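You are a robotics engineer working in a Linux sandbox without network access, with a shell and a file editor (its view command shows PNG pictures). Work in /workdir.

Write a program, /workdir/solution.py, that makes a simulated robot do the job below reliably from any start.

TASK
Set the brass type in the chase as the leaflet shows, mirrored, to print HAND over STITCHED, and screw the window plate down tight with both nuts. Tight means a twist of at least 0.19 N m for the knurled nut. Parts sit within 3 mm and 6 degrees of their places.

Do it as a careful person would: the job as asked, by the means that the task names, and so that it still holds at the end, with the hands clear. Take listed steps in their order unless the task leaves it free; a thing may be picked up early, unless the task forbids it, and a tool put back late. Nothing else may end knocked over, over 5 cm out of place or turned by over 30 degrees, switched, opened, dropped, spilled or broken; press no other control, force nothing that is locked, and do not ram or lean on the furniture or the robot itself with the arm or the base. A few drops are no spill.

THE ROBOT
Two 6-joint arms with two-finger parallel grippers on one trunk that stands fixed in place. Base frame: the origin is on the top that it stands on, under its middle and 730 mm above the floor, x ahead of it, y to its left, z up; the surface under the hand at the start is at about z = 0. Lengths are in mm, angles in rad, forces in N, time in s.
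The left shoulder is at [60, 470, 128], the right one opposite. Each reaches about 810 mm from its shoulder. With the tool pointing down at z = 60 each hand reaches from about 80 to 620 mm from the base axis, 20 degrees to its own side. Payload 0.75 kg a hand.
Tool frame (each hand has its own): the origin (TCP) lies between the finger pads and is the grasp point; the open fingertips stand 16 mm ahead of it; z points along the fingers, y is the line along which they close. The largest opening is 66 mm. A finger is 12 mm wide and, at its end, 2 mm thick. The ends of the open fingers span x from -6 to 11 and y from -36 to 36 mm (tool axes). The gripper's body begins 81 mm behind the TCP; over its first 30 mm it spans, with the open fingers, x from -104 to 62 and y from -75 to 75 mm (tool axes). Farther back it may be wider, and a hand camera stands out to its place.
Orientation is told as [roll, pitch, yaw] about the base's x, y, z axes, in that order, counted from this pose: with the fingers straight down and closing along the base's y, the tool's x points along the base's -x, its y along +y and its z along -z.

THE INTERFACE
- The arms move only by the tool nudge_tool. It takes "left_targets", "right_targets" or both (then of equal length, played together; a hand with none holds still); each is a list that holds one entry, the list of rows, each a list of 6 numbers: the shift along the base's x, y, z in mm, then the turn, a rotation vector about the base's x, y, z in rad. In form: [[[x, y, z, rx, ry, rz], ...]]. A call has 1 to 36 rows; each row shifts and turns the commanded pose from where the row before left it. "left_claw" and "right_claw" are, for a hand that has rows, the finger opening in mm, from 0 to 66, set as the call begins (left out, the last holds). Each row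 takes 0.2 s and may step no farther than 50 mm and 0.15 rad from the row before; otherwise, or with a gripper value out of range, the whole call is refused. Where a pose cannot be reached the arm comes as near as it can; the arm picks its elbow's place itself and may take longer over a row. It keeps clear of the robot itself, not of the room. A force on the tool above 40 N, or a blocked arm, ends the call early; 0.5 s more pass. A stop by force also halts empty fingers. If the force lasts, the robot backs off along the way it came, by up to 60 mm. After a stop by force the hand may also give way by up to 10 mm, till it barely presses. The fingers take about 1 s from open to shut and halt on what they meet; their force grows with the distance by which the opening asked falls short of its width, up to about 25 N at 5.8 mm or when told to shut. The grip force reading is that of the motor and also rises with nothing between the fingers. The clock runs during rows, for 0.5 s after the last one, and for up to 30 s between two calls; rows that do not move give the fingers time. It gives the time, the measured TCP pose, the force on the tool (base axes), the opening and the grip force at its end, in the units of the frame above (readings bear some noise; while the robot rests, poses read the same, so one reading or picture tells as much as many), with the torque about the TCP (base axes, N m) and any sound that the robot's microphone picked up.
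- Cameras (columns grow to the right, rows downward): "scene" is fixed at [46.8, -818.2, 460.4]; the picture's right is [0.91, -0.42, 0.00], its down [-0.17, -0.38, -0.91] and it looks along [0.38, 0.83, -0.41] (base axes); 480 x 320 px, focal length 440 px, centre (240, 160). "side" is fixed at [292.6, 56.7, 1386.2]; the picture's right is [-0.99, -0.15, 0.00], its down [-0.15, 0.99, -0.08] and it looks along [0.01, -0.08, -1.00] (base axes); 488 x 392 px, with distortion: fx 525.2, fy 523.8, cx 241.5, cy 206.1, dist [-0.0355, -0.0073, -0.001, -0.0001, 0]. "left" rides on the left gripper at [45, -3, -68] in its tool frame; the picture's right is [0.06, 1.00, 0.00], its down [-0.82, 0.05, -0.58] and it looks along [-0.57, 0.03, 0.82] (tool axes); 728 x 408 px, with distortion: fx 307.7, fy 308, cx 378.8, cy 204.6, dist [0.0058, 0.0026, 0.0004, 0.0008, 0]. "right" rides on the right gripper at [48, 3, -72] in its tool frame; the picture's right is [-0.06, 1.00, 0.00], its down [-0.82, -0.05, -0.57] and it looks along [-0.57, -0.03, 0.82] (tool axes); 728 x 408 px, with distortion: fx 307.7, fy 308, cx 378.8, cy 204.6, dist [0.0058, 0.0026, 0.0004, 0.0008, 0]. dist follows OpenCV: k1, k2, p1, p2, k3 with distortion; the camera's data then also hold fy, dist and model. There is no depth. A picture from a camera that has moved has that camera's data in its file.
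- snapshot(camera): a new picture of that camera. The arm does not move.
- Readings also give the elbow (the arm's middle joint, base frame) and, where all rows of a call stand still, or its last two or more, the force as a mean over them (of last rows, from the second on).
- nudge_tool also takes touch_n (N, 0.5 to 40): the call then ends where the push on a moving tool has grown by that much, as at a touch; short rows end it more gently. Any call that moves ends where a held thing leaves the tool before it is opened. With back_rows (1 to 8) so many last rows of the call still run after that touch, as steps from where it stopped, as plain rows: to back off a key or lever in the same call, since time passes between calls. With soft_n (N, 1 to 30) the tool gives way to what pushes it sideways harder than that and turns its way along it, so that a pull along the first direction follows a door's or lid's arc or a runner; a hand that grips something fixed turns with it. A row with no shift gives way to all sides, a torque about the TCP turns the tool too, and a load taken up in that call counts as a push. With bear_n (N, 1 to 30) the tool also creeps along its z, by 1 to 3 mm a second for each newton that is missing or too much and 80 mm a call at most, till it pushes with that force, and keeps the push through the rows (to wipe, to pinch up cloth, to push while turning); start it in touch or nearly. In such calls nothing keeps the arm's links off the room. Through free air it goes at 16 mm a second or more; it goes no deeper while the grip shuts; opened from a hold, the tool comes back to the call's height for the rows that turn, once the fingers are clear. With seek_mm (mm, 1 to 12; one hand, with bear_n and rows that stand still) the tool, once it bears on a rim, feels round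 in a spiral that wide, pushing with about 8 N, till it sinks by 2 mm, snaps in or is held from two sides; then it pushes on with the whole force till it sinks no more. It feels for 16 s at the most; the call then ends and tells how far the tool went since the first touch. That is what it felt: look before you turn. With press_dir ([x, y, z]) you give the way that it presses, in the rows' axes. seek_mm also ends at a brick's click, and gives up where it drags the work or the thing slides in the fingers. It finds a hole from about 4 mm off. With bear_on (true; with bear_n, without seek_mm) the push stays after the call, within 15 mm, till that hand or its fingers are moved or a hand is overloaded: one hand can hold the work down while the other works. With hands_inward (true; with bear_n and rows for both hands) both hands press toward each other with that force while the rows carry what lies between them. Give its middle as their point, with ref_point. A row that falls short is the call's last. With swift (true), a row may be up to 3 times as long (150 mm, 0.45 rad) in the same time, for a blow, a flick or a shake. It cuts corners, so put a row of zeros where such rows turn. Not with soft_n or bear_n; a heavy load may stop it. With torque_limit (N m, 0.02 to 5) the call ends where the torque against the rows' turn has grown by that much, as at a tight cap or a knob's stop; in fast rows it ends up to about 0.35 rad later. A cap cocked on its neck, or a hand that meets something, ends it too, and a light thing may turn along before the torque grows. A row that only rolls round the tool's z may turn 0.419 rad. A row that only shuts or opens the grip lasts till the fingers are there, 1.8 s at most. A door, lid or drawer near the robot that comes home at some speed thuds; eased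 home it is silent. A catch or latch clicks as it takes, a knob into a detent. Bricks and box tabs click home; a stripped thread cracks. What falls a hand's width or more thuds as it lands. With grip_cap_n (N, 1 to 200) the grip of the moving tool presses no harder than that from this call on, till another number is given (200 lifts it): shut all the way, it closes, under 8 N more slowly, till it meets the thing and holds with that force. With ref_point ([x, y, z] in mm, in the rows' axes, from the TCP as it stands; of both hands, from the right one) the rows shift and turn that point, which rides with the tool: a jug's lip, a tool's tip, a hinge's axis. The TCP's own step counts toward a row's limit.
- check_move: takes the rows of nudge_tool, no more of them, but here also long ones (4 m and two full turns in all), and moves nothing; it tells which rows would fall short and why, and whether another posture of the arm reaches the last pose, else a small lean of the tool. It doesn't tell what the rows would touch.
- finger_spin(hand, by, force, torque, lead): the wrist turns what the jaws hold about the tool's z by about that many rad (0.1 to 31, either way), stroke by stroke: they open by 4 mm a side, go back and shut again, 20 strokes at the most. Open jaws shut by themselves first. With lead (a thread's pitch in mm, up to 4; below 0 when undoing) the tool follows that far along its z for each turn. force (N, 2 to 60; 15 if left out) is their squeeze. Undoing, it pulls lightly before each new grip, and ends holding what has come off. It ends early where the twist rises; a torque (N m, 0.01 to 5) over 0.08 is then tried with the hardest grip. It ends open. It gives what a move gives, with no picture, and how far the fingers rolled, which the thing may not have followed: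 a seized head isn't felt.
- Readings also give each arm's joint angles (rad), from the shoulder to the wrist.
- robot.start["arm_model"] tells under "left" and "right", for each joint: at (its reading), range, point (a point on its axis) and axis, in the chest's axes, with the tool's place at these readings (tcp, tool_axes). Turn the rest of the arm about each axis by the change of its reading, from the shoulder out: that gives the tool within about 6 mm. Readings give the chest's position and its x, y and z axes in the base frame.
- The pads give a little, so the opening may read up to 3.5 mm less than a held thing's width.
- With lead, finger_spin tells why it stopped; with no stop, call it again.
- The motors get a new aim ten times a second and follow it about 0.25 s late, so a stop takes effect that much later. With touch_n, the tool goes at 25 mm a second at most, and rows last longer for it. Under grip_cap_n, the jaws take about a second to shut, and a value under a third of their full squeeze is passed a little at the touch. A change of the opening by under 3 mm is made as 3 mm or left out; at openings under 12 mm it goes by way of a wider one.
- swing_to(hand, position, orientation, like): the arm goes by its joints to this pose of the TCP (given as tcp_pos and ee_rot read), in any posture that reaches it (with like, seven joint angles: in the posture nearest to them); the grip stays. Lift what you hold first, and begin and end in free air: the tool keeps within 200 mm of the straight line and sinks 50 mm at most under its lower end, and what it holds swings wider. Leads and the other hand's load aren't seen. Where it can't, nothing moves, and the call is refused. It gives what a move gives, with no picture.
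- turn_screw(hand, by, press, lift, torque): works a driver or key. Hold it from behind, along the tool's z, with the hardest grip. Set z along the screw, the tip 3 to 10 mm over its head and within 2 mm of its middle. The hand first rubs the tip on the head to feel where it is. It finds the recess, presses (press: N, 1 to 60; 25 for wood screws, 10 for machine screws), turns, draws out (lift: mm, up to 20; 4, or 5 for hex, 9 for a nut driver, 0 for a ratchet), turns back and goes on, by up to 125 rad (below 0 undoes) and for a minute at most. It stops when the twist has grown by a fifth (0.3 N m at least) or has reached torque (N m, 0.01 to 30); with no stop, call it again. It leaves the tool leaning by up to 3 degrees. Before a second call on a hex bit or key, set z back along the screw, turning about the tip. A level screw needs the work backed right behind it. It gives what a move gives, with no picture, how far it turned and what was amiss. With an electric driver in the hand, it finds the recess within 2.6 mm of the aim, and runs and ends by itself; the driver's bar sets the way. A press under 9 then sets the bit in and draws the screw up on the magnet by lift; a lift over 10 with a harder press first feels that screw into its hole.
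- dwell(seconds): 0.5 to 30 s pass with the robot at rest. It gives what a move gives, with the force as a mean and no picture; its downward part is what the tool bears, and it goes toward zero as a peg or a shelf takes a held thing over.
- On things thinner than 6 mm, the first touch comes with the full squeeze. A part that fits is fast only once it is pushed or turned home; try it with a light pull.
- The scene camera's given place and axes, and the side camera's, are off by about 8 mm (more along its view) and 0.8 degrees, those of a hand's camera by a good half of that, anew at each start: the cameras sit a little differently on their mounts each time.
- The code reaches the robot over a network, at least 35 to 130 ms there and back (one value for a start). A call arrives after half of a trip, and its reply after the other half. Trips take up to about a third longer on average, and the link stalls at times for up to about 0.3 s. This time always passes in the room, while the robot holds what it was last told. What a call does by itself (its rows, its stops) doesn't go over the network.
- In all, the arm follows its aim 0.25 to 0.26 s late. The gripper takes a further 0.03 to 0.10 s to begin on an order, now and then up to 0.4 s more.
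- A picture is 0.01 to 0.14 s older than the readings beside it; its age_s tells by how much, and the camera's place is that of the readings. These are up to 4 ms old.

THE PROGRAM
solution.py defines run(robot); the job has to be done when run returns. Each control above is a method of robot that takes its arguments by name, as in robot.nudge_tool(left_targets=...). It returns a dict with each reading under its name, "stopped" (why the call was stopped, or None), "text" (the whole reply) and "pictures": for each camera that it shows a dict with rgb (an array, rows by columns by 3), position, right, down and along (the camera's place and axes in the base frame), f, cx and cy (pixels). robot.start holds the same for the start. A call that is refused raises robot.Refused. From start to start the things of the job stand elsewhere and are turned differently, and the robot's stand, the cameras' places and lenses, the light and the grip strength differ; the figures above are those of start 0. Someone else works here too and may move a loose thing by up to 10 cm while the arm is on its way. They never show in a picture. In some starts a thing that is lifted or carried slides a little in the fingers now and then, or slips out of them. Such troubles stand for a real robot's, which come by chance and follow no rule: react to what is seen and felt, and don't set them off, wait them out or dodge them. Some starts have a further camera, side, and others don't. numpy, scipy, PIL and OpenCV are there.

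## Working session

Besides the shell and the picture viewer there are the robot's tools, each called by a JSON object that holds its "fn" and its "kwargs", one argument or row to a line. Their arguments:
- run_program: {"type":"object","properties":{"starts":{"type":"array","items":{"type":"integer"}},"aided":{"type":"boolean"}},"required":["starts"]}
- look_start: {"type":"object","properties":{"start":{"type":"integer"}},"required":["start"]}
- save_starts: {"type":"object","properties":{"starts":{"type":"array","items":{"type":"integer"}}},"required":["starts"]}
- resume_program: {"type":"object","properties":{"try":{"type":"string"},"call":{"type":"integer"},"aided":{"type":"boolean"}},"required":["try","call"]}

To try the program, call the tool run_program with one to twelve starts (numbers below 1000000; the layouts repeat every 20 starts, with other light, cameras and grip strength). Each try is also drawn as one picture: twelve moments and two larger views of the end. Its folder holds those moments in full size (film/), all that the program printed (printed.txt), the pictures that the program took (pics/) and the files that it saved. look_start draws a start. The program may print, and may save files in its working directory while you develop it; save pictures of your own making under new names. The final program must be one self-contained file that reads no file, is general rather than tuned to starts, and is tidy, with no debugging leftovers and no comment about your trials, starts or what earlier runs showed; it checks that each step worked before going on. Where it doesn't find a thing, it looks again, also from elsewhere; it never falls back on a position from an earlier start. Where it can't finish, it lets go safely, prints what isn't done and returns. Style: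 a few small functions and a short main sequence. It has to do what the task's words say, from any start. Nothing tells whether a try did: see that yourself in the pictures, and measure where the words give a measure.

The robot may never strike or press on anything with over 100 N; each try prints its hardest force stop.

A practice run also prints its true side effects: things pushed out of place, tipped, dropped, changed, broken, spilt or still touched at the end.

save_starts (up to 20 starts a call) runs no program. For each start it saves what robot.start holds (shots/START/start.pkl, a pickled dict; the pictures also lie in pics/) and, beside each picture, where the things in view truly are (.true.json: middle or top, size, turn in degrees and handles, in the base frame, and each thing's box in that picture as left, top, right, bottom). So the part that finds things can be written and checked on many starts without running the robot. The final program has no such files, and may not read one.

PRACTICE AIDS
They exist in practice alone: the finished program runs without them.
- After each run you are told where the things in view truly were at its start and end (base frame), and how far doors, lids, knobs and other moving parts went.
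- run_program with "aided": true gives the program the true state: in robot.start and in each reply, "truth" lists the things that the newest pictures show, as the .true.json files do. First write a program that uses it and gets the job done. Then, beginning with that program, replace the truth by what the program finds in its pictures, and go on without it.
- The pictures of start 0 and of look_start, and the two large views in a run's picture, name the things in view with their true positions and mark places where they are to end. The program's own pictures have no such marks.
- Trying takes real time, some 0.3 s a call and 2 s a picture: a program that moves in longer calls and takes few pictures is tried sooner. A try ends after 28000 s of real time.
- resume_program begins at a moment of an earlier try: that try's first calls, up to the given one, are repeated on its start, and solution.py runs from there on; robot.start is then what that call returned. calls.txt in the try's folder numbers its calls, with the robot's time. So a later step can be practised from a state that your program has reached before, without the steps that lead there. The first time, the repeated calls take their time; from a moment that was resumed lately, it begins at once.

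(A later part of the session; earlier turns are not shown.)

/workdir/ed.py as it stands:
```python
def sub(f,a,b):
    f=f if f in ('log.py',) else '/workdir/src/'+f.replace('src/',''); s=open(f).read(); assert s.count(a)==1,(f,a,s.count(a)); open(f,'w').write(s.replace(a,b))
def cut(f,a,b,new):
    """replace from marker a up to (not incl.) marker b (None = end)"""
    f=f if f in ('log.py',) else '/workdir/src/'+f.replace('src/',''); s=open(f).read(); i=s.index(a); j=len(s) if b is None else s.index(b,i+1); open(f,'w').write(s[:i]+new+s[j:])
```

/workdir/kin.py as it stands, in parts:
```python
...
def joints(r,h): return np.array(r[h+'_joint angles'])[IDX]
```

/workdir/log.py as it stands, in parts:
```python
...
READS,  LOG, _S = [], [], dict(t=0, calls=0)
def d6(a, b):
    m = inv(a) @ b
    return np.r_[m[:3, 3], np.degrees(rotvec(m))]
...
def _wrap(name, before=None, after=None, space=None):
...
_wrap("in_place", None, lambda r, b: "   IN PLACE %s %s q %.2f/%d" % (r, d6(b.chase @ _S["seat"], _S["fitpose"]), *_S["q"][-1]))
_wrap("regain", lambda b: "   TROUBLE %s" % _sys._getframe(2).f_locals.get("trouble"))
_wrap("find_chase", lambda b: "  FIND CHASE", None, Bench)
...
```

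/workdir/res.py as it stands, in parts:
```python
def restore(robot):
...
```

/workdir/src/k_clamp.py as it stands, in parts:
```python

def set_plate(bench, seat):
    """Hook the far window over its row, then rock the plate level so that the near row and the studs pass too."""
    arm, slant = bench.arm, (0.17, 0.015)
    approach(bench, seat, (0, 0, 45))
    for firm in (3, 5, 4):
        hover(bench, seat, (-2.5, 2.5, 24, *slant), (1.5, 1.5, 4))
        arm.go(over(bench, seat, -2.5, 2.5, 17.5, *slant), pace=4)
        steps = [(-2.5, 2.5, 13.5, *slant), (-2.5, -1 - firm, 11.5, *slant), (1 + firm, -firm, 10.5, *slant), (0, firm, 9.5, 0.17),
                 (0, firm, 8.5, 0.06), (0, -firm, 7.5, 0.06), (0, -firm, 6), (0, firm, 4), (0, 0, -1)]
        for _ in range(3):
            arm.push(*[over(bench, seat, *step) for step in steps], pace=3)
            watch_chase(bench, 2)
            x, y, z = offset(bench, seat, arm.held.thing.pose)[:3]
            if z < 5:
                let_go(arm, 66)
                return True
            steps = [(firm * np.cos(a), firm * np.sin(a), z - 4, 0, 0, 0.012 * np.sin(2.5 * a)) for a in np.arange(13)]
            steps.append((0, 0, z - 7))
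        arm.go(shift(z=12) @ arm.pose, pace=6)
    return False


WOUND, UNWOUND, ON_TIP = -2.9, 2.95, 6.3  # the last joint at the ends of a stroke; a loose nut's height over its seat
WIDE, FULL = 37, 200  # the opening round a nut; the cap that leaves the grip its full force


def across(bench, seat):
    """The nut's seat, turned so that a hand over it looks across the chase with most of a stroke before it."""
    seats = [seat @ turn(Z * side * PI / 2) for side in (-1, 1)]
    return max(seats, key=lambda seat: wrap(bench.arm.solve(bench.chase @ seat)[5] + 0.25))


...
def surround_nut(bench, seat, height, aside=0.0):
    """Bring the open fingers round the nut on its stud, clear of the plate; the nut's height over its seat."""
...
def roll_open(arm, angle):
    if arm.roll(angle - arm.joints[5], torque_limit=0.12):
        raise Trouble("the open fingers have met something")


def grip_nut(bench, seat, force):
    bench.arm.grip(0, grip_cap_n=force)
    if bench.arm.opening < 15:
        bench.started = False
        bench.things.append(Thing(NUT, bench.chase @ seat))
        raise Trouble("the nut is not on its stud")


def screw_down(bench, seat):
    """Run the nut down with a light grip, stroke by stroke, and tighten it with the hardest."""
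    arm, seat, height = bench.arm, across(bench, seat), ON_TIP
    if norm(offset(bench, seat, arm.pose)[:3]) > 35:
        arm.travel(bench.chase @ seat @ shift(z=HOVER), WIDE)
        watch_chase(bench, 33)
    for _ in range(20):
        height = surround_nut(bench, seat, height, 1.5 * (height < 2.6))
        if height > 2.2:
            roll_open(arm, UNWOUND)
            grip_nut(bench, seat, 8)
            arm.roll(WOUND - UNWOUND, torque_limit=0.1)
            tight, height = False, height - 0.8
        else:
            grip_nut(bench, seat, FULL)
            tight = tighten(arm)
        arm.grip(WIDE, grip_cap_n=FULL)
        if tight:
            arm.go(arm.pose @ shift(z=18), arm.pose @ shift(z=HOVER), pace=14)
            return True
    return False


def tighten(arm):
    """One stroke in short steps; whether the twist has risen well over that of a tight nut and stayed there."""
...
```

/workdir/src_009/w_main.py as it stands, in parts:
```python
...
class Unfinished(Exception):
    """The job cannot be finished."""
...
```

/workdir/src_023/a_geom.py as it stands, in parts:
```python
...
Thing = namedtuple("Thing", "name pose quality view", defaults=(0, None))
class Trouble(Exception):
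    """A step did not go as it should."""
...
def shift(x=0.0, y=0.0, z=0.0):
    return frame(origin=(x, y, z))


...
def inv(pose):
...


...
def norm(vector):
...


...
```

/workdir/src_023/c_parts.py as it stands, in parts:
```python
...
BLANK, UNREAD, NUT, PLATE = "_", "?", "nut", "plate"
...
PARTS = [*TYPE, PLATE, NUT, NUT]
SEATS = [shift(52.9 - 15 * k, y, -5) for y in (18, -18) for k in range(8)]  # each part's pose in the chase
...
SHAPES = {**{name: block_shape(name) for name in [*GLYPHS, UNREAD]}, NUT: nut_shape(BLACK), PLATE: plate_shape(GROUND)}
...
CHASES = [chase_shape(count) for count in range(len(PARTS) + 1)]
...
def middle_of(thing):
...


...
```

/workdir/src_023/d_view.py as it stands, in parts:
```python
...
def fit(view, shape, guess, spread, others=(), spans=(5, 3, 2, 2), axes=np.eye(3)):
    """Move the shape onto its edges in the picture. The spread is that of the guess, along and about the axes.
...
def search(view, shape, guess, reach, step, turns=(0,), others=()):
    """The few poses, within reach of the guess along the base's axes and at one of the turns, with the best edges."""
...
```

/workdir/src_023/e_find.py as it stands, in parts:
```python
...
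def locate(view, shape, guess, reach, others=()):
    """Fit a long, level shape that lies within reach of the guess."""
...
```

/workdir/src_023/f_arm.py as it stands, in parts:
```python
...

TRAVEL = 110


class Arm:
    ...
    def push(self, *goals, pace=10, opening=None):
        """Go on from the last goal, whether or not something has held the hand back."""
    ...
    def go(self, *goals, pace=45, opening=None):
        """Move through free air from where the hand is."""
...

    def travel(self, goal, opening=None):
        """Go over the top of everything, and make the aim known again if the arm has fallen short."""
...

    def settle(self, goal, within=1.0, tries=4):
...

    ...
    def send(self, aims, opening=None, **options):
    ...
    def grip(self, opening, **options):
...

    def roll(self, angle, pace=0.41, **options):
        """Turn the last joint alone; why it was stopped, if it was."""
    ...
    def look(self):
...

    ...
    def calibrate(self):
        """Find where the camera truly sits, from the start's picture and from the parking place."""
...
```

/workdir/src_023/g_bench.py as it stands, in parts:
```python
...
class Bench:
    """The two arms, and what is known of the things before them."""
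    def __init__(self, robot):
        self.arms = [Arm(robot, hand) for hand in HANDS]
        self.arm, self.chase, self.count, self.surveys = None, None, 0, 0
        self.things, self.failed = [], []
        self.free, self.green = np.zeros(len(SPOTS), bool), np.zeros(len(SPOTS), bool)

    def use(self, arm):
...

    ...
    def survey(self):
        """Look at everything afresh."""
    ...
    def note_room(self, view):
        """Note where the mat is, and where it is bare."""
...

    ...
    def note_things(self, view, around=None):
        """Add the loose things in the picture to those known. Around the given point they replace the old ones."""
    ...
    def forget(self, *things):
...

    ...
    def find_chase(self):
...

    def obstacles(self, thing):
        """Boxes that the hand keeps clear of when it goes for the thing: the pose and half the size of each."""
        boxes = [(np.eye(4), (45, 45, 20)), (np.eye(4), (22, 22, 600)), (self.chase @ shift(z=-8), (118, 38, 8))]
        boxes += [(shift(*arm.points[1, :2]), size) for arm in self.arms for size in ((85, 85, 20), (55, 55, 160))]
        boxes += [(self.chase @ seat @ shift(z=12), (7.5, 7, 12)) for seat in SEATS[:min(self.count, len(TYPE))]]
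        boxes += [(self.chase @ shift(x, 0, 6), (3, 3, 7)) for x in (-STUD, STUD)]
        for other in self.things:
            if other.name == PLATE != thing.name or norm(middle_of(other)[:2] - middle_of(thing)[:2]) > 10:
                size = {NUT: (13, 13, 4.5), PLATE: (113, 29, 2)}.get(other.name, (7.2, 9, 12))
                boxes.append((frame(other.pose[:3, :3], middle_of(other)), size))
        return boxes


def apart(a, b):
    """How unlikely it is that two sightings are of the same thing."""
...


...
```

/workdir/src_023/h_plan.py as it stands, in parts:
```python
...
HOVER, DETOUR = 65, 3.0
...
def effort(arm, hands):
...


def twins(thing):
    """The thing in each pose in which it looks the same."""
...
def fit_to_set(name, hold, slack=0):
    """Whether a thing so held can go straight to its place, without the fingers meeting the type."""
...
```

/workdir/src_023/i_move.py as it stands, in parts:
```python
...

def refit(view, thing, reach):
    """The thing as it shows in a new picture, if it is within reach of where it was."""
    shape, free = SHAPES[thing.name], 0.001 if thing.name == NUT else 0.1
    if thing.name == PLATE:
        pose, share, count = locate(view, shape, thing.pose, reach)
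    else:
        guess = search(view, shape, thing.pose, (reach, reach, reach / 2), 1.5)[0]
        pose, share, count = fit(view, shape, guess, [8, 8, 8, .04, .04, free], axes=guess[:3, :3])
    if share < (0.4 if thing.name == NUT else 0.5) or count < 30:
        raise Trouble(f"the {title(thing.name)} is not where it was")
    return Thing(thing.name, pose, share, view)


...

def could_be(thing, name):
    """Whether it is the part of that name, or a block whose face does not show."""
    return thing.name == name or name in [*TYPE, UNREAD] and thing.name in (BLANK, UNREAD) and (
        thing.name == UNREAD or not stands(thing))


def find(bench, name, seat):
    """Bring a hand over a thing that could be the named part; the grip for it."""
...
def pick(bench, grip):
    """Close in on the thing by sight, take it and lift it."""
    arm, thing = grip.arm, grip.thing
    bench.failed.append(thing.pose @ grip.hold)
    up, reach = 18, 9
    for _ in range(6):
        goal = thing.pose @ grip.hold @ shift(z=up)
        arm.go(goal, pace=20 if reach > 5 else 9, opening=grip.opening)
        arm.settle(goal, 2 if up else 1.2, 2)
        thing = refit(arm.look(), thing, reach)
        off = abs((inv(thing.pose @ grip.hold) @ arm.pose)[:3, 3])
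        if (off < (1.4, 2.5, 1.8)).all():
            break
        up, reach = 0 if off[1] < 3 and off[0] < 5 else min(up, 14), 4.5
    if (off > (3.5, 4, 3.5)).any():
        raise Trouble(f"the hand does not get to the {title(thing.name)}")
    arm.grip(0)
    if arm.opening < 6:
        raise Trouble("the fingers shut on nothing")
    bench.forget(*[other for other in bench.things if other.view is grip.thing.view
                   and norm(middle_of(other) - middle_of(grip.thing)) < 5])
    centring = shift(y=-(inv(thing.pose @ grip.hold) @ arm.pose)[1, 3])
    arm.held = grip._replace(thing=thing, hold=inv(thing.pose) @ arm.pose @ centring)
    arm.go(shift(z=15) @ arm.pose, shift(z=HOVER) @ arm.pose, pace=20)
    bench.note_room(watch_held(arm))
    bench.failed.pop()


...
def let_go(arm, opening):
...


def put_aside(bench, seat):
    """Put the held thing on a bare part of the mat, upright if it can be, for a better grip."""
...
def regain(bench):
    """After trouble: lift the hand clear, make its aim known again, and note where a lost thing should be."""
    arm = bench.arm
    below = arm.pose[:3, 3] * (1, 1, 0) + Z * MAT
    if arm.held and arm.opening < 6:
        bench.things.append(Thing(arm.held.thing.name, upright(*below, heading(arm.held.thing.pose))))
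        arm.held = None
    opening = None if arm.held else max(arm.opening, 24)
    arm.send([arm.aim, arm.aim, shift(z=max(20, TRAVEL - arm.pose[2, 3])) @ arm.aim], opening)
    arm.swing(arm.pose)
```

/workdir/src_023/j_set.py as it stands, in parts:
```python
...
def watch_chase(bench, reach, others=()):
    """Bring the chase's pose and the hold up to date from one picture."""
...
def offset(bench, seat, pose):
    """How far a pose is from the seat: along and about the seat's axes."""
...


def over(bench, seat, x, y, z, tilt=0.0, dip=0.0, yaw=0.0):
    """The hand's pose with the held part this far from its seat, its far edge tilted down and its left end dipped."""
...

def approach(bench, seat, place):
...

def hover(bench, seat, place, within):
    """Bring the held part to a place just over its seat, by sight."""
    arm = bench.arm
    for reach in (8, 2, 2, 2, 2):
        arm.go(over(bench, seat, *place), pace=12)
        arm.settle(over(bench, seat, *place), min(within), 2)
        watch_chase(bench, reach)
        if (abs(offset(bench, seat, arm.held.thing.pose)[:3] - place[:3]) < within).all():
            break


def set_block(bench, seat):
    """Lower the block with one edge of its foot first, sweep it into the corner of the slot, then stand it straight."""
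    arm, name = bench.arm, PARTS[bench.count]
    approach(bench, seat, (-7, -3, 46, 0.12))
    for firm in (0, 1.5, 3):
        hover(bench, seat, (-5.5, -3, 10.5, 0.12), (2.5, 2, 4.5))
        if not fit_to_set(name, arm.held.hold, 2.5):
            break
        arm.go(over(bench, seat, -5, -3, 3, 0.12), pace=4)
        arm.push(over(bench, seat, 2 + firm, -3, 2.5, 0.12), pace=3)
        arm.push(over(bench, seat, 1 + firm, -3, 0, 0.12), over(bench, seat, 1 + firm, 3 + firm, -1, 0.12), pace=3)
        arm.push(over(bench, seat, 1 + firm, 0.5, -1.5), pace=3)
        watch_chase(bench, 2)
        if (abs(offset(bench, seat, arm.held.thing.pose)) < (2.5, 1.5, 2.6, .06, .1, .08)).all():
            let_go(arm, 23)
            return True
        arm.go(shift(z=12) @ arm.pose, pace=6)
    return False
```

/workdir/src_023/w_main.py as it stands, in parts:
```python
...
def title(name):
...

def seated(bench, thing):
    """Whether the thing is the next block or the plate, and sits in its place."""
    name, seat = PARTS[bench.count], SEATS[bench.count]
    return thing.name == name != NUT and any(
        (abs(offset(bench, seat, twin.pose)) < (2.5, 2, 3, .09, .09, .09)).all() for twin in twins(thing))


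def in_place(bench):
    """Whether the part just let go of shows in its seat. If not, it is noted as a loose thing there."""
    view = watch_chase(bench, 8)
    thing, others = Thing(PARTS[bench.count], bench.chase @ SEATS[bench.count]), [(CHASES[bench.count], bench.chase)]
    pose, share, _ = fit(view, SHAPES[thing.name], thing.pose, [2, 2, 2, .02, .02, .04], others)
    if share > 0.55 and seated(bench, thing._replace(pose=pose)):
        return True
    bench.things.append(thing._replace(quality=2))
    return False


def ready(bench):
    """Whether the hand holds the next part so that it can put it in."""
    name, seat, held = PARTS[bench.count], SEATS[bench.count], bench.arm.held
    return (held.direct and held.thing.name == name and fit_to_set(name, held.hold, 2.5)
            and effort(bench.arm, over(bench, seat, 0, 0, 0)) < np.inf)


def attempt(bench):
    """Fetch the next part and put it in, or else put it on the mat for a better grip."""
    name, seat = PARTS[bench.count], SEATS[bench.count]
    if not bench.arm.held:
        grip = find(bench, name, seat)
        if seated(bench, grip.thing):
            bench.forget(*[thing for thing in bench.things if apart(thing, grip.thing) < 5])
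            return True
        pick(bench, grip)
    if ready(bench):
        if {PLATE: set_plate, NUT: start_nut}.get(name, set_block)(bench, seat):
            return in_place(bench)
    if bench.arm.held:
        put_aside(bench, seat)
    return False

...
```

```bash
cd /workdir && cat > /tmp/e.py <<'EOF'
from ed import *
cut('k_clamp.py', '    for _ in range(20):\n', '        arm.grip(WIDE, grip_cap_n=FULL)', '''    for _ in range(20):
        high = height > 2.2
        height = surround_nut(bench, seat, height, 0 if high else 1.5)
        if high and height > 2:
            roll_open(arm, UNWOUND)
            grip_nut(bench, seat, 8)
            arm.roll(WOUND - UNWOUND, torque_limit=0.1)
            tight, height = False, height - 0.9
        else:
            grip_nut(bench, seat, FULL)
            tight = tighten(arm)
''')
sub('g_bench.py', 'self.things, self.failed = [], []', 'self.things, self.failed, self.started = [], [], False')
sub('i_move.py', '''    arm.send([arm.aim, arm.aim, shift(z=max(20, TRAVEL - arm.pose[2, 3])) @ arm.aim], opening)''',
 '''    arm.send([arm.aim] * 4 + [shift(z=max(20, TRAVEL - arm.pose[2, 3])) @ arm.aim], opening, grip_cap_n=FULL)''')
sub('i_move.py', 'opening = None if arm.held else max(arm.opening, 24)', 'opening = None if arm.held else min(max(arm.opening + 10, 23), 66)')
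sub('k_clamp.py', 'WIDE, FULL = 37, 200  # the opening round a nut; the cap that leaves the grip its full force\n', 'WIDE = 37  # the opening round a nut\n')
sub('f_arm.py', 'TRAVEL = 110\n', 'TRAVEL = 110  # the height at which the hands move about\nFULL = 200  # the cap that leaves the grip its full force\n')
# sight fallback
cut('i_move.py', 'def refit', 'def could_be', '''def refit(view, thing, reach, others=()):
    """The thing as it shows in a new picture, if it is within reach of where it was."""
    shape, free = SHAPES[thing.name], 0.001 if thing.name == NUT else 0.1
    if thing.name == PLATE:
        pose, share, count = locate(view, shape, thing.pose, reach, others)
    else:
        guess = search(view, shape, thing.pose, (reach, reach, reach / 2), 1.5, others=others)[0]
        pose, share, count = fit(view, shape, guess, [8, 8, 8, .04, .04, free], others, axes=guess[:3, :3])
    if share < (0.4 if thing.name == NUT else 0.5) or count < 30:
        raise Trouble(f"the {title(thing.name)} is not where it was")
    return Thing(thing.name, pose, share, view)


def sight(bench, hint, grip):
    """Look at a known thing from just above; what really lies there, if anything."""
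    bench.use(grip.arm)
    grip.arm.travel(grip.thing.pose @ grip.hold @ shift(-8, 0, HOVER), max(grip.opening, 50))
    view = grip.arm.look()
    bench.note_room(view)
    seen = bench.note_things(view, middle_of(hint))
    bench.forget(hint)
    seen = [thing for thing in seen if could_be(thing, hint.name) or hint.name == UNREAD != NUT != thing.name]
    seen = [thing for thing in seen if norm(middle_of(thing)[:2] - middle_of(hint)[:2]) < 60]
    if hint.name == PLATE or hint.quality > 1 and all(apart(thing, hint) > 12 for thing in seen):
        seen = [refit(view, hint, 36 if hint.name == PLATE else 9, [(CHASES[bench.count], bench.chase)])]
        bench.things += seen
    return min(seen, key=lambda thing: norm(middle_of(thing) - middle_of(hint)), default=None)


''')
EOF
PYTHONPATH=. python3 /tmp/e.py; grep -n "IN PLACE\|==\|TROUBLE\|ASIDE\|SEARCH" runs/011_start0/printed.txt | head -80; grep -n "IN PLACE" runs/011_start3/printed.txt
```

```text
26:== _ 0  t=38 view 20 real 82 cpu 19
34:   IN PLACE True [ 0.2 -0.2 -0.7  0.  -0.3 -1.1] q 0.85/78
35:== * 1  t=82 view 28 real 144 cpu 20
43:   IN PLACE False [-2.5 -0.  -0.7 -0.3 -0.6 -0.3] q 0.74/100
51:   TROUBLE stopped in row 2 (right hand): the force on the tool passed its limit at 40 N (the readings are from after the stop); the commanded pose is now the measured one
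55:   TROUBLE stopped in row 2 (right hand): the force on the tool passed its limit at 43 N (the readings are from after the stop); the commanded pose is now the measured one
56:  ASIDE v47 * [ 360 -220   25   30] 1.00
65:   TROUBLE stopped in row 1 (right hand): the force on the tool passed its limit at 42 N (the readings are from after the stop); the commanded pose is now the measured one
66:  ASIDE v57 * [ 360 -220   25   30] 1.00
82:  ASIDE v74 * [ 400 -200   25   30] 1.00
92:  ASIDE v85 * [ 420 -140   25 -151] 1.00
102:  ASIDE v100 * [ 400 -120   25  -30] 1.00
109:   TROUBLE stopped in row 1 (right hand): the force on the tool passed its limit at 40 N (the readings are from after the stop); the commanded pose is now the measured one
110:  ASIDE v109 * [ 420 -180   25    0] 1.00
121:  ASIDE v126 * [ 400 -160   25   30] 1.00
131:  ASIDE v140 * [ 400 -120   25  -30] 1.00
33:   IN PLACE True [ 0.1 -0.4 -0.7 -0.1 -0.1  0. ] q 0.88/81
42:   IN PLACE True [ 0.2 -0.4  0.2 -0.3 -1.2 -0.6] q 0.90/133
52:   IN PLACE True [ 0.5 -0.1 -0.7 -0.6 -0.7 -0.6] q 0.88/124
62:   IN PLACE True [ 0.4 -0.4  0.2 -0.6 -1.  -0.1] q 0.84/122
71:   IN PLACE True [ 0.5 -0.4 -0.1 -0.4 -0.6 -0.6] q 0.73/92
82:   IN PLACE True [ 0.6 -0.1 -0.2 -0.2 -1.1 -0.4] q 0.92/142
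91:   IN PLACE True [ 1.3 -0.4 -0.6 -0.4 -1.3  0.4] q 0.85/99
101:   IN PLACE True [ 0.2 -0.1 -0.1 -0.1 -0.5 -0.6] q 0.94/73
110:   IN PLACE True [ 0.2 -0.2 -0.2 -0.  -0.8 -0.6] q 0.85/114
128:   IN PLACE True [ 0.4 -0.3 -0.2 -0.1 -0.8  0.2] q 0.94/136
138:   IN PLACE True [-1.  -0.2  0.   0.  -1.  -0. ] q 0.74/110
147:   IN PLACE True [ 0.4 -0.1  0.   0.  -0.8 -0.5] q 0.88/127
157:   IN PLACE True [ 0.5  0.2  0.2 -0.1 -0.9 -0.4] q 0.86/121
167:   IN PLACE True [-0.5 -0.  -0.3  0.1 -0.4  0. ] q 0.81/128
177:   IN PLACE True [ 0.4  0.1  0.4 -0.1 -0.9 -0.5] q 0.83/124
188:   IN PLACE True [-0.2 -0.2 -0.8  0.2 -0.9  0.2] q 0.82/125
```

```bash
cd /workdir && sed -n 1,140p runs/011_start0/printed.txt | cut -c1-200
```

```text
survey chase [334.2 -63.8  30.5  -1.9   0.7 -89.5] free 86
  _~-0.2 [322 271  10  76] 0.67
  A [280 285  23  78] 0.92
  C [416 287  25 152] 0.87
  H [448 227  24  36] 0.93
  H [451 139  24 179] 0.93
  D [447 -32  19  97] 0.91
  N [ 445 -103   20   82] 0.94
  _ [ 408 -113   20   55] 0.93
  I [ 394  159   20 -126] 0.90
  D [336 156  27  25] 0.91
  E [333 275  27  72] 0.93
  nut [217 107  16   1] 1.00
  nut [265 174  17  -1] 1.03
  nut~0.6 [296  47  16  -3] 0.86
  * [ 264 -305   33  -62] 0.92
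  S [ 286 -244   27   61] 0.83
  T [ 382 -409   20   32] 0.75
  * [ 424 -366   27  -55] 0.85
  _ [ 452 -249   24 -133] 0.91
  T [ 386 -352   27  -80] 0.90
  _~-0.2 [476 -29   9 107] 0.78
  nut~0.2 [ 207 -113   60   22] 0.87
  _ [ 441 -111    6   58] 0.87
  plate [227 -48  30  88] 0.84
== _ 0  t=38 view 20 real 82 cpu 19
  sight v20 _ [ 408 -113   20   55] 0.93 -> _ [ 421 -117   25   57] 0.88
  pick right cost 0.12 direct 1 lean None op 28 hold [ 0.7  0.  24.9  0.  -0.   0. ]
   held v23 op 13.0 off [-0.8  0.1 -1.  -0.3 -0.2 -0.4]
    v24 [-6.4 -3.4 46.9 -6.   1.  -0.5] q 0.80 0.77/191 C [334.8 -62.2  34.4 -89.5] F [5 4 0]
    v25 [-6.6 -3.9  9.3 -6.3  0.1  0.1] q 0.79 0.74/150 C [335.6 -62.5  34.  -89.6] F [0 1 1]
    v26 [ 0.1 -0.2 -0.8  0.2  0.7  0.2] q 0.68 0.82/147 C [336.1 -62.7  32.6 -89.6] F [5 4 0]
    v27 None q 0.00 0.73/191 C [334.7 -62.9  33.7 -89.6] F [ 1  0 -4]
   IN PLACE True [ 0.2 -0.2 -0.7  0.  -0.3 -1.1] q 0.85/78
== * 1  t=82 view 28 real 144 cpu 20
  sight v28 * [ 264 -305   33  -62] 0.92 -> * [ 267 -301   24  117] 0.92
  pick right cost 0.16 direct 1 lean None op 28 hold [ 0.7  0.  27.3  0.  -0.   0. ]
   held v31 op 13.0 off [ 1.1 -0.  -1.5  0.2  0.1  0. ]
    v32 [-10.6  -4.4  43.7  -7.3  -0.7   0.4] q 0.73 0.77/197 C [335.  -62.6  34.2 -89.7] F [-3 -4 -1]
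    v33 [-5.3 -4.5 12.  -6.7  1.4 -0.2] q 0.83 0.80/172 C [335.6 -61.1  33.6 -89.2] F [0 1 1]
    v34 [-2.2 -0.1 -0.8 -0.1  0.6  0.3] q 0.72 0.81/166 C [335.9 -61.4  33.2 -89.5] F [6 6 0]
    v35 None q 0.00 0.77/275 C [334.9 -62.5  33.4 -89.6] F [ 0  0 -2]
   IN PLACE False [-2.5 -0.  -0.7 -0.3 -0.6 -0.3] q 0.74/100
  sight v36 * [ 353 -100   38  -90] 2.00 -> None
  sight v37 * [ 424 -366   27  -55] 0.85 -> * [ 424 -364   24  -57] 0.96
  pick right cost 0.15 direct 1 lean None op 28 hold [ 0.7  0.  27.3  0.  -0.  -0. ]
   held v40 op 13.0 off [ 0.3  0.1 -1.4  0.1 -0.   0.1]
    v41 [-10.   -3.1  42.5  -5.5   0.1  -0. ] q 0.62 0.73/186 C [335.4 -61.7  34.2 -89.3] F [-5 -5 -1]
    v42 [-10.1  -1.7  21.6  -6.1  -5.8   1.2] q 0.89 0.80/194 C [335.7 -61.2  34.1 -89.3] F [ 4  9 23]
    v43 [-9.8 -1.6 22.  -6.1  0.8  0.1] q 0.90 0.74/182 C [335.5 -60.9  33.9 -89.2] F [ 4  9 22]
   TROUBLE stopped in row 2 (right hand): the force on the tool passed its limit at 40 N (the readings are from after the stop); the commanded pose is now the measured one
    v44 [  1.1  -4.5  46.8  -7.3 -25.9   1.7] q 0.56 0.81/210 C [335.1 -61.7  33.8 -89.2] F [ 3  2 -3]
    v45 [-7.2 -0.6 23.  -6.1  0.1 -0.3] q 0.56 0.69/224 C [335.5 -60.1  34.2 -89.1] F [-5 -3 12]
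    v46 [-12.4  -0.   21.   -7.    2.4  -1.1] q 0.56 0.68/214 C [335.3 -59.7  34.  -89.1] F [ 6  8 30]
   TROUBLE stopped in row 2 (right hand): the force on the tool passed its limit at 43 N (the readings are from after the stop); the commanded pose is now the measured one
  ASIDE v47 * [ 360 -220   25   30] 1.00
  sight v48 * [ 360 -220   25   30] 1.00 -> * [ 358 -220   26   29] 0.95
  pick right cost 0.12 direct 1 lean None op 28 hold [ 0.7  0.  27.3  0.   0.   0. ]
   held v51 op 13.0 off [ 0.1 -0.2 -1.9 -0.3  0.2 -0.2]
    v52 [-8.1 -6.  42.8 -5.4 -0.4 -0.3] q 0.69 0.80/206 C [334.9 -62.3  33.9 -89.4] F [-4 -6 -1]
    v53 [ -7.2  -3.4  21.1  -6.  -11.4   0.7] q 0.72 0.81/188 C [335.5 -61.4  33.9 -89.3] F [ 2 10 23]
    v54 [ -3.5  -2.   22.6  -6.  -12.9   0.6] q 0.70 0.79/196 C [335.3 -61.1  33.6 -89.2] F [-1  4 15]
    v55 [-7.4 -0.3 22.6 -5.9  0.6 -0.5] q 0.68 0.70/215 C [335.6 -61.   34.  -89.1] F [ 3  0 22]
    v56 [-9.6 -0.2 22.5 -6.8  1.6 -1. ] q 0.63 0.70/226 C [335.2 -60.9  34.  -89.1] F [ 5 -1 36]
   TROUBLE stopped in row 1 (right hand): the force on the tool passed its limit at 42 N (the readings are from after the stop); the commanded pose is now the measured one
  ASIDE v57 * [ 360 -220   25   30] 1.00
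  sight v58 * [ 360 -220   25   30] 1.00 -> * [ 354 -221   26 -150] 0.96
  pick right cost 0.12 direct 1 lean None op 28 hold [ 0.7  0.  27.3  0.   0.   0. ]
   held v61 op 13.0 off [ 0.2 -0.2 -2.2 -0.5 -0.   0.1]
    v62 [-8.  -7.3 42.8 -5.2 -0.6 -0.3] q 0.76 0.81/207 C [333.7 -67.3  33.8 -89.9] F [-5 -4 -1]
    v63 [  0.1   2.2  19.4  -5.2 -11.7   0.6] q 0.78 0.80/188 C [334.5 -66.5  33.8 -89.7] F [-5 -2 11]
    v64 [-6.2  0.2 20.5 -6.   0.5 -0.1] q 0.69 0.74/191 C [334.3 -66.1  34.  -89.6] F [-1 -6 10]
    v65 [-5.3  0.5 20.8 -6.2 -3.3  0. ] q 0.65 0.75/193 C [334.  -65.5  34.  -89.5] F [ 8  0 35]
    v66 [  1.3  -0.8  25.7  -5.5 -23.9   0.8] q 0.53 0.77/201 C [334.2 -65.4  33.8 -89.5] F [ 2 -3 21]
    v67 [-18.4  -2.1  14.9  -6.9  27.2  -2.5] q 0.59 0.72/224 C [334.9 -64.1  35.  -89.3] F [-4  2  4]
    v68 [ -2.   -1.9   8.1   0.8 -10.8   1.7] q 0.74 0.68/162 C [333.6 -65.5  32.1 -90.4] F [ 6  9 -1]
    v69 [-13.1  -2.   10.3  -6.   -1.    0.3] q 0.55 0.60/167 C [333.3 -72.4  33.  -90.5] F [-6 -2  2]
    v70 [-12.3  -5.2  13.   -6.9   0.3   0.1] q 0.66 0.66/182 C [333.1 -74.   33.2 -90.5] F [-5  7  6]
    v71 [-7.7 -6.  12.  -7.   1.   0.2] q 0.62 0.60/166 C [334.  -72.9  33.4 -90.6] F [-3  0  4]
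    v72 [-11.9  -1.   14.4  -6.5  11.8  -1.2] q 0.70 0.56/169 C [334.3 -73.5  34.2 -90.8] F [ 4  8 -1]
    v73 [-9.5 -5.4  9.6 -6.1  0.8  0.6] q 0.48 0.64/159 C [334.3 -73.8  32.4 -90.9] F [ 2 12  6]
  ASIDE v74 * [ 400 -200   25   30] 1.00
  sight v75 * [ 400 -200   25   30] 1.00 -> * [ 393 -194   26   31] 0.96
  pick right cost 0.21 direct 1 lean None op 28 hold [ -6.3   0.   27.3  -0.    0.  180. ]
   held v78 op 13.0 off [ 0.2  0.  -1.9  0.2 -0.3  0.1]
    v79 [-8.4 -8.6 43.5 -5.3 -1.3 -0.4] q 0.67 0.69/231 C [334.4 -82.3  33.4 -90.9] F [-4 -5 -1]
    v80 [-5.4 -1.7 23.8 -4.4 -5.2 -0.2] q 0.53 0.66/218 C [334.7 -79.7  33.  -91. ] F [-5 -1 10]
    v81 [-9.4 -1.  22.8 -5.3 -6.6  0.5] q 0.60 0.71/216 C [334.7 -79.5  33.2 -91. ] F [-1 -5 11]
    v82 [-9.4 -1.3 23.7 -5.6  0.8 -0. ] q 0.74 0.70/214 C [334.7 -79.3  32.9 -90.9] F [ 3  4 17]
    v83 [-9.6 -1.3 22.5 -6.2 -4.4  0.4] q 0.68 0.68/206 C [334.5 -79.3  32.8 -91. ] F [ 8  8 19]
    v84 [-9.3 -1.7 23.3 -6.1  1.1 -0. ] q 0.75 0.66/200 C [334.7 -78.8  33.  -91. ] F [-3 -2 12]
  ASIDE v85 * [ 420 -140   25 -151] 1.00
  sight v86 * [ 420 -140   25 -151] 1.00 -> * [ 418 -145   27   30] 0.94
  pick right cost 0.12 direct 1 lean None op 28 hold [ 0.7  0.  27.3  0.   0.   0. ]
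   held v93 op 13.0 off [ 1.  -0.1  1.6 -0.3 -0.6 -0.6]
    v94 [-5.3 -7.9 50.  -5.1 -2.6  0.2] q 0.58 0.74/201 C [332.7 -83.9  33.9 -91.3] F [ 2  2 -2]
    v95 [-1.  -1.1 22.1 -5.7 -9.3 -0.4] q 0.65 0.77/179 C [333.7 -82.5  33.7 -90.9] F [-2  4 16]
    v96 [-6.9 -1.4 22.5 -6.1  1.4 -0.2] q 0.81 0.74/184 C [333.6 -82.   33.7 -90.8] F [-4 -7 12]
    v97 [-3.1 -3.  20.7 -5.8 -9.1  1. ] q 0.79 0.72/178 C [333.6 -81.9  33.7 -90.7] F [ 4  1 14]
    v98 [-7.8 -2.  21.6 -6.2  0.6  0.1] q 0.67 0.72/200 C [333.7 -81.5  33.5 -90.8] F [-5 -5 11]
    v99 [ -8.2  -2.1  23.2  -6.1 -10.5   1. ] q 0.60 0.71/202 C [333.6 -81.5  33.8 -90.8] F [ 2  6 27]
  ASIDE v100 * [ 400 -120   25  -30] 1.00
  sight v101 * [ 400 -120   25  -30] 1.00 -> * [ 397 -115   26  -30] 0.95
  pick right cost 0.16 direct 1 lean None op 28 hold [ 0.7  0.  27.3  0.   0.  -0. ]
   held v104 op 13.0 off [ 0.3 -0.2 -1.7  0.4  0.3 -0.4]
    v105 [-5.6 -7.8 46.1 -5.8 -0.7  0.2] q 0.63 0.78/206 C [333.  -83.6  33.5 -91.2] F [ 4  5 -2]
    v106 [-6.9 -5.7 22.7 -6.4 -9.6  0.4] q 0.77 0.79/183 C [333.9 -82.1  33.5 -90.9] F [ 1 10 15]
    v107 [-9.8 -1.6 22.7 -6.1  1.2  0. ] q 0.64 0.75/191 C [333.8 -81.7  33.5 -90.9] F [ 6  3 18]
   TROUBLE stopped in row 1 (right hand): the force on the tool passed its limit at 40 N (the readings are from after the stop); the commanded pose is now the measured one
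  ASIDE v109 * [ 420 -180   25    0] 1.00
  sight v110 * [ 351 -123   38   88] 0.82 -> None
  sight v111 * [ 419 -170   27    0] 0.98 -> * [ 418 -173   26 -180] 0.97
  pick right cost 0.13 direct 1 lean None op 28 hold [ 0.7  0.  27.3  0.  -0.   0. ]
   held v115 op 13.0 off [ 0.5 -0.  -1.2 -0.4  0.4  0.1]
    v116 [-9.4 -3.6 44.3 -6.1 -1.   0.3] q 0.64 0.77/199 C [333.1 -83.8  34.4 -91.4] F [-4 -5 -2]
    v117 [-7.4 -3.9 23.7 -5.1 -7.3  0.2] q 0.67 0.79/182 C [333.6 -82.5  33.2 -90.9] F [-2  7 26]
    v118 [-4.6 -2.7 20.6 -6.6 -8.4  0.7] q 0.66 0.74/181 C [333.7 -81.7  33.5 -90.8] F [ 4  4 18]
    v119 [ -0.2  -1.   23.1  -6.3 -18.9   1.1] q 0.50 0.74/198 C [333.7 -81.4  33.6 -90.7] F [ 2  0 16]
    v120 [-12.1  -2.   19.5  -6.3  11.6  -1.1] q 0.57 0.65/206 C [333.7 -79.5  33.6 -90.5] F [ 4  2 15]
    v121 [-2.4 -2.9 12.4 -6.9 -9.9  1.3] q 0.55 0.69/206 C [333.9 -80.   34.  -90.6] F [1 4 4]
  ASIDE v126 * [ 400 -160   25   30] 1.00
  sight v127 * [ 400 -160   25   30] 1.00 -> * [ 399 -159   26 -150] 0.95
  pick right cost 0.12 direct 1 lean None op 28 hold [ 0.7  0.  27.3  0.  -0.   0. ]
   held v130 op 13.0 off [ 0.  -0.  -1.3 -0.   0.1  0.1]
    v131 [-10.4  -1.4  45.1  -6.3  -2.2  -0. ] q 0.67 0.77/203 C [333.1 -84.1  34.1 -91.3] F [-4 -4 -2]
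    v132 [-3.  -4.  21.4 -5.8  1.  -0.7] q 0.72 0.82/187 C [333.6 -79.7  33.4 -90.4] F [ 1  5 18]
    v133 [ -7.2  -0.7  19.6  -5.7 -12.1   1.1] q 0.67 0.78/193 C [333.5 -79.6  33.7 -90.5] F [ 6  7 20]
    v134 [ -5.   -0.8  21.6  -6.9 -10.7   0.8] q 0.55 0.73/195 C [333.8 -79.3  33.9 -90.4] F [ 8  5 22]
    v135 [-8.3 -0.4 22.1 -6.3  1.  -0.3] q 0.66 0.72/221 C [333.6 -79.4  34.1 -90.4] F [ 6  2 18]
    v136 [-12.1  -0.3  21.9  -6.5   2.   -0.9] q 0.64 0.73/237 C [333.9 -79.6  34.  -90.4] F [11  3 36]
  ASIDE v140 * [ 400 -120   25  -30] 1.00
  sight v141 * [ 400 -120   25  -30] 1.00 -> * [ 397 -121   26  -32] 0.97
  pick right cost 0.16 direct 1 lean None op 28 hold [ 0.7  0.  27.3  0.  -0.   0. ]
   held v145 op 13.0 off [ 0.1 -0.1 -0.5 -0.3  0.  -0. ]
    v146 [-12.   -3.1  46.9  -5.9  -2.1   0.3] q 0.69 0.79/207 C [333.1 -84.2  34.3 -91.4] F [ 5  6 -1]
    v147 [-11.3  -3.8  26.5  -5.3  -5.2   0.3] q 0.56 0.75/173 C [333.3 -84.   33.1 -91. ] F [ 1  7 26]
    v148 [-5.5 -4.1 23.7 -6.1 -2.8 -0.1] q 0.74 0.71/167 C [333.6 -82.   33.4 -90.7] F [-3  4 20]
    v149 [-10.7   4.8  20.1  -5.1 -10.8   0. ] q 0.70 0.65/190 C [333.6 -82.7  33.2 -90.9] F [ 9  6 36]
    v150 [-9.   2.1 21.7 -6.5  2.1 -1. ] q 0.61 0.65/205 C [333.4 -81.2  33.6 -90.7] F [11  6 24]
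Traceback (most recent call last):
```

```bash
cd /workdir && cat > /tmp/e.py <<'EOF'
from ed import *
sub('g_bench.py', 'self.things, self.failed, self.started = [], [], False', 'self.things, self.failed, self.on_stud = [], [], False')
sub('k_clamp.py', 'bench.started = False', 'bench.on_stud = False')
sub('g_bench.py', '''    def obstacles(self, thing):''', '''    def under(self, thing):
        """The chase as a body in a picture, if the thing is at the seat that comes next."""
        near = norm(thing.pose[:2, 3] - (self.chase @ SEATS[self.count])[:2, 3]) < 12
        return [(CHASES[self.count], self.chase)] * int(near)

    def obstacles(self, thing):''')
sub('i_move.py', '''    if hint.name == PLATE or hint.quality > 1 and all(apart(thing, hint) > 12 for thing in seen):
        seen = [refit(view, hint, 36 if hint.name == PLATE else 9, [(CHASES[bench.count], bench.chase)])]
''', '''    if hint.name == PLATE or bench.under(hint) and all(apart(thing, hint) > 12 for thing in seen):
        seen = [refit(view, hint, 36 if hint.name == PLATE else 9, bench.under(hint))]
''')
sub('i_move.py', 'thing = refit(arm.look(), thing, reach)', 'thing = refit(arm.look(), thing, reach, bench.under(thing))')
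cut('j_set.py', 'def hover', 'def set_plate', '''def hover(bench, seat, place, within):
    """Bring the held part to a place just over its seat, by sight."""
    arm, blocked = bench.arm, 0
    for reach in (8, 2, 2, 2, 2):
        arm.go(over(bench, seat, *place), pace=12)
        arm.settle(over(bench, seat, *place), min(within), 2)
        blocked += offset(bench, seat, arm.pose @ inv(arm.held.hold))[2] > place[2] + 7
        if blocked == 2:
            raise Trouble("something lies in the way")
        watch_chase(bench, reach)
        if (abs(offset(bench, seat, arm.held.thing.pose)[:3] - place[:3]) < within).all():
            break


def set_block(bench, seat):
    """Lower the block with one edge of its foot first, sweep it into the corner of the slot, then stand it straight."""
    arm, name = bench.arm, PARTS[bench.count]
    approach(bench, seat, (-7, -3, 46, 0.12))
    for firm in (0, 1.5, 3):
        hover(bench, seat, (-5.5, -3, 10.5, 0.12), (2.5, 2, 4.5))
        if not fit_to_set(name, arm.held.hold, 2.5):
            break
        arm.go(over(bench, seat, -5, -3, 3, 0.12), pace=4)
        steps = [(2 + firm, -3, 2.5, 0.12), (1 + firm, -3, 0, 0.12), (1 + firm, 3 + firm, -1, 0.12), (1 + firm, 0.5, -1.5)]
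        for farther in (3, 4.5, 0):
            for step in steps:
                arm.push(over(bench, seat, *step), pace=3)
            watch_chase(bench, 2)
            off = offset(bench, seat, arm.held.thing.pose)
            if off[0] > -1.3 or off[2] > 2.6:
                break
            steps = [(farther + firm, 0, -0.5)]
        if (abs(off) < (2.5, 1.5, 2.6, .06, .1, .08)).all():
            let_go(arm, 23)
            return True
        arm.go(shift(z=12) @ arm.pose, pace=6)
    return False


''')
cut('w_main.py', 'def seated', None, '''def seated(bench, thing):
    """Whether the thing is the next part and sits in its place, or is a nut on its stud."""
    name, seat = PARTS[bench.count], SEATS[bench.count]
    limits = (4, 4, 10, .2, .2, 4) if name == NUT else (3, 2.5, 3, .09, .09, .09)
    return thing.name == name and any((abs(offset(bench, seat, twin.pose)) < limits).all() for twin in twins(thing))


def in_place(bench):
    """Whether the part just let go of shows in its seat. If not, it is noted as a loose thing there."""
    view = watch_chase(bench, 8)
    thing = Thing(PARTS[bench.count], bench.chase @ SEATS[bench.count], 2)
    pose, share, _ = fit(view, SHAPES[thing.name], thing.pose, [2, 2, 2, .02, .02, .04], bench.under(thing))
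    if share > 0.55 and seated(bench, thing._replace(pose=pose)):
        return True
    bench.things.append(thing)
    return False


def ready(bench):
    """Whether the hand holds the next part so that it can put it in."""
    name, seat, held = PARTS[bench.count], SEATS[bench.count], bench.arm.held
    return (held.direct and held.thing.name == name and fit_to_set(name, held.hold, 2.5)
            and effort(bench.arm, over(bench, seat, 0, 0, 0)) < np.inf)


def attempt(bench):
    """Fetch the next part and put it in, or else put it on the mat for a better grip; whether it is mounted."""
    name, seat = PARTS[bench.count], SEATS[bench.count]
    if not (bench.arm.held or bench.on_stud):
        grip = find(bench, name, seat)
        if not seated(bench, grip.thing):
            pick(bench, grip)
        else:
            bench.forget(*[thing for thing in bench.things if apart(thing, grip.thing) < 5])
            if name != NUT:
                return True
            bench.on_stud = True
    if bench.arm.held:
        if not (ready(bench) and {PLATE: set_plate, NUT: start_nut}.get(name, set_block)(bench, seat)):
            put_aside(bench, seat)
            return False
        bench.on_stud = name == NUT
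    return screw_down(bench, seat) if bench.on_stud else in_place(bench)


def mount(bench):
    """Mount the next part, beginning again after trouble."""
    trouble, bench.failed, bench.on_stud = None, [], False
    for _ in range(14):
        try:
            if trouble:
                regain(bench)
            if isinstance(trouble, ChaseLost):
                bench.find_chase()
            trouble = None
            if attempt(bench):
                bench.count += 1
                return
        except (Trouble, bench.arm.robot.Refused) as error:
            trouble = error
    raise Unfinished(f"the {title(PARTS[bench.count])} could not be put in")


def prepare(bench):
    """Calibrate the cameras and find the things."""
    for _ in range(3):
        try:
            for arm in bench.arms:
                arm.calibrate()
            return bench.survey()
        except (Trouble, bench.arms[0].robot.Refused):
            bench.use(None)
    raise Unfinished("the chase was not found")


def retire(bench):
    """Put down whatever is held, and take the hands clear."""
    for _ in range(3):
        try:
            if bench.arm:
                regain(bench)
                if bench.arm.held:
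                    put_aside(bench, SEATS[bench.count])
            return bench.use(None)
        except (Trouble, Unfinished, bench.arm.robot.Refused):
            pass


def run(robot):
    bench = Bench(robot)
    try:
        prepare(bench)
        while bench.count < len(PARTS):
            mount(bench)
        print("The type is set and both nuts are tight.")
    except Unfinished as reason:
        print(f"Not done: {reason}. Still to mount: {', '.join(title(name) for name in PARTS[bench.count:])}.")
    finally:
        retire(bench)
''')
EOF
PYTHONPATH=. python3 /tmp/e.py
cat > x3.py <<'EOF'

def main(robot):
    bench = restore(robot)
    while bench.count < len(PARTS): mount(bench)
    bench.count = 17; _S["seat"] = SEATS[17]
    for arm in bench.arms:
        if effort(arm, bench.chase @ SEATS[17] @ shift(z=15)) < np.inf: break
    print("RECHECK")
    bench.use(_S["nutarm"][0]); 
    arm, seat = bench.arm, across(bench, SEATS[17])
    arm.travel(bench.chase @ seat @ shift(z=HOVER), WIDE); watch_chase(bench, 33)
    surround_nut(bench, seat, 0.7, 1.5); grip_nut(bench, seat, FULL); tighten(arm); arm.grip(WIDE)
    bench.count = 19
    retire(bench)
EOF
cat > /tmp/e.py <<'EOF'
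from ed import *
sub('log.py', '_wrap("regain"', '''def _roll(r, a, angle, *k, **kk):
    f = _sys._getframe(2).f_code.co_name; _S.setdefault("tw", [])
    if f == "tighten": _S["tw"].append("%.2f:%.2f" % (a.joints[5], a.reply[a.hand + "_moment"][2]))
    if r: return "     ROLL STOP %s %.2f j6 %.2f op %.1f %s" % (f, angle, a.joints[5], a.opening, r[:70])
    if f == "screw_down": return "     stroke op %.1f" % a.opening
_wrap("roll", None, _roll, Arm)
def _tight(r, a):
    t, _S["tw"] = _S["tw"], []
    if r: _S.setdefault("nutarm", []).append(a)
    return "     TIGHTEN %s op %.1f %s" % (r, a.opening, " ".join(t))
_wrap("tighten", None, _tight)
_wrap("surround_nut", None, lambda r, b, s, h, a=0: "   NUT v%d h %.1f -> %.1f fit %s q %.2f/%d hand %s" % (len(LOG) - 1, h, r, d6(b.chase @ s, _S["fitpose"]), *_S["q"][-1], d6(b.chase @ s, b.arm.pose)))
_wrap("regain"''')
sub('log.py', '''_sys._getframe(2).f_locals.get("trouble"))''', '''_sys._getframe(2).f_locals.get("trouble", "(end)"))''')
EOF
PYTHONPATH=. python3 /tmp/e.py; ./build.sh log.py res.py x3.py; python3 - <<'EOF'
import pickle,glob
for r in ('011_start3','012','013','023'):
    for f in glob.glob(f'/workdir/runs/{r}*/states.pkl'):
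        st=pickle.load(open(f,'rb'))
        print(f,len(st),[(t[0],t[1][:3,3].round()) for t in st[-1]['things']])
EOF
grep -h restored runs/023*/printed.txt
```

```text
1643 solution.py
/workdir/runs/011_start3/states.pkl 17 [('_', array([ 400., -144.,   21.])), ('nut', array([149., 207.,  15.])), ('plate', array([201.,   3.,  34.]))]
/workdir/runs/012_start3/states.pkl 1 [('_', array([ 400., -144.,   21.])), ('nut', array([149., 207.,  15.]))]
/workdir/runs/013_start3/states.pkl 2 [('nut', array([152., 200.,  17.]))]
/workdir/runs/023_start3/states.pkl 2 [('_', array([ 400., -144.,   21.]))]
restored 16 left ['_ [ 401 -143   31   62] 0.87', 'nut [149 207  15  61] 1.00', 'plate [201   3  36  86] 0.87']Traceback (most recent call last):
  File "/tmp/e.py", line 16, in <module>
    cut('j_set.py', 'def hover', 'def set_plate', '''def hover(bench, seat, place, within):
    ~~~^^^^^^^^^^^^^^^^^^^^^^^^^^^^^^^^^^^^^^^^^^^^^^^^^^^^^^^^^^^^^^^^^^^^^^^^^^^^^^^^^^^^
        """Bring the held part to a place just over its seat, by sight."""
        ^^^^^^^^^^^^^^^^^^^^^^^^^^^^^^^^^^^^^^^^^^^^^^^^^^^^^^^^^^^^^^^^^^
    ...<36 lines>...
    
    
    ''')
    ^^^^
  File "/workdir/ed.py", line 5, in cut
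    f=f if f in ('log.py',) else '/workdir/src/'+f.replace('src/',''); s=open(f).read(); i=s.index(a); j=len(s) if b is None else s.index(b,i+1); open(f,'w').write(s[:i]+new+s[j:])
                                                                                                                                  ~~~~~~~^^^^^^^
ValueError: substring not found
```

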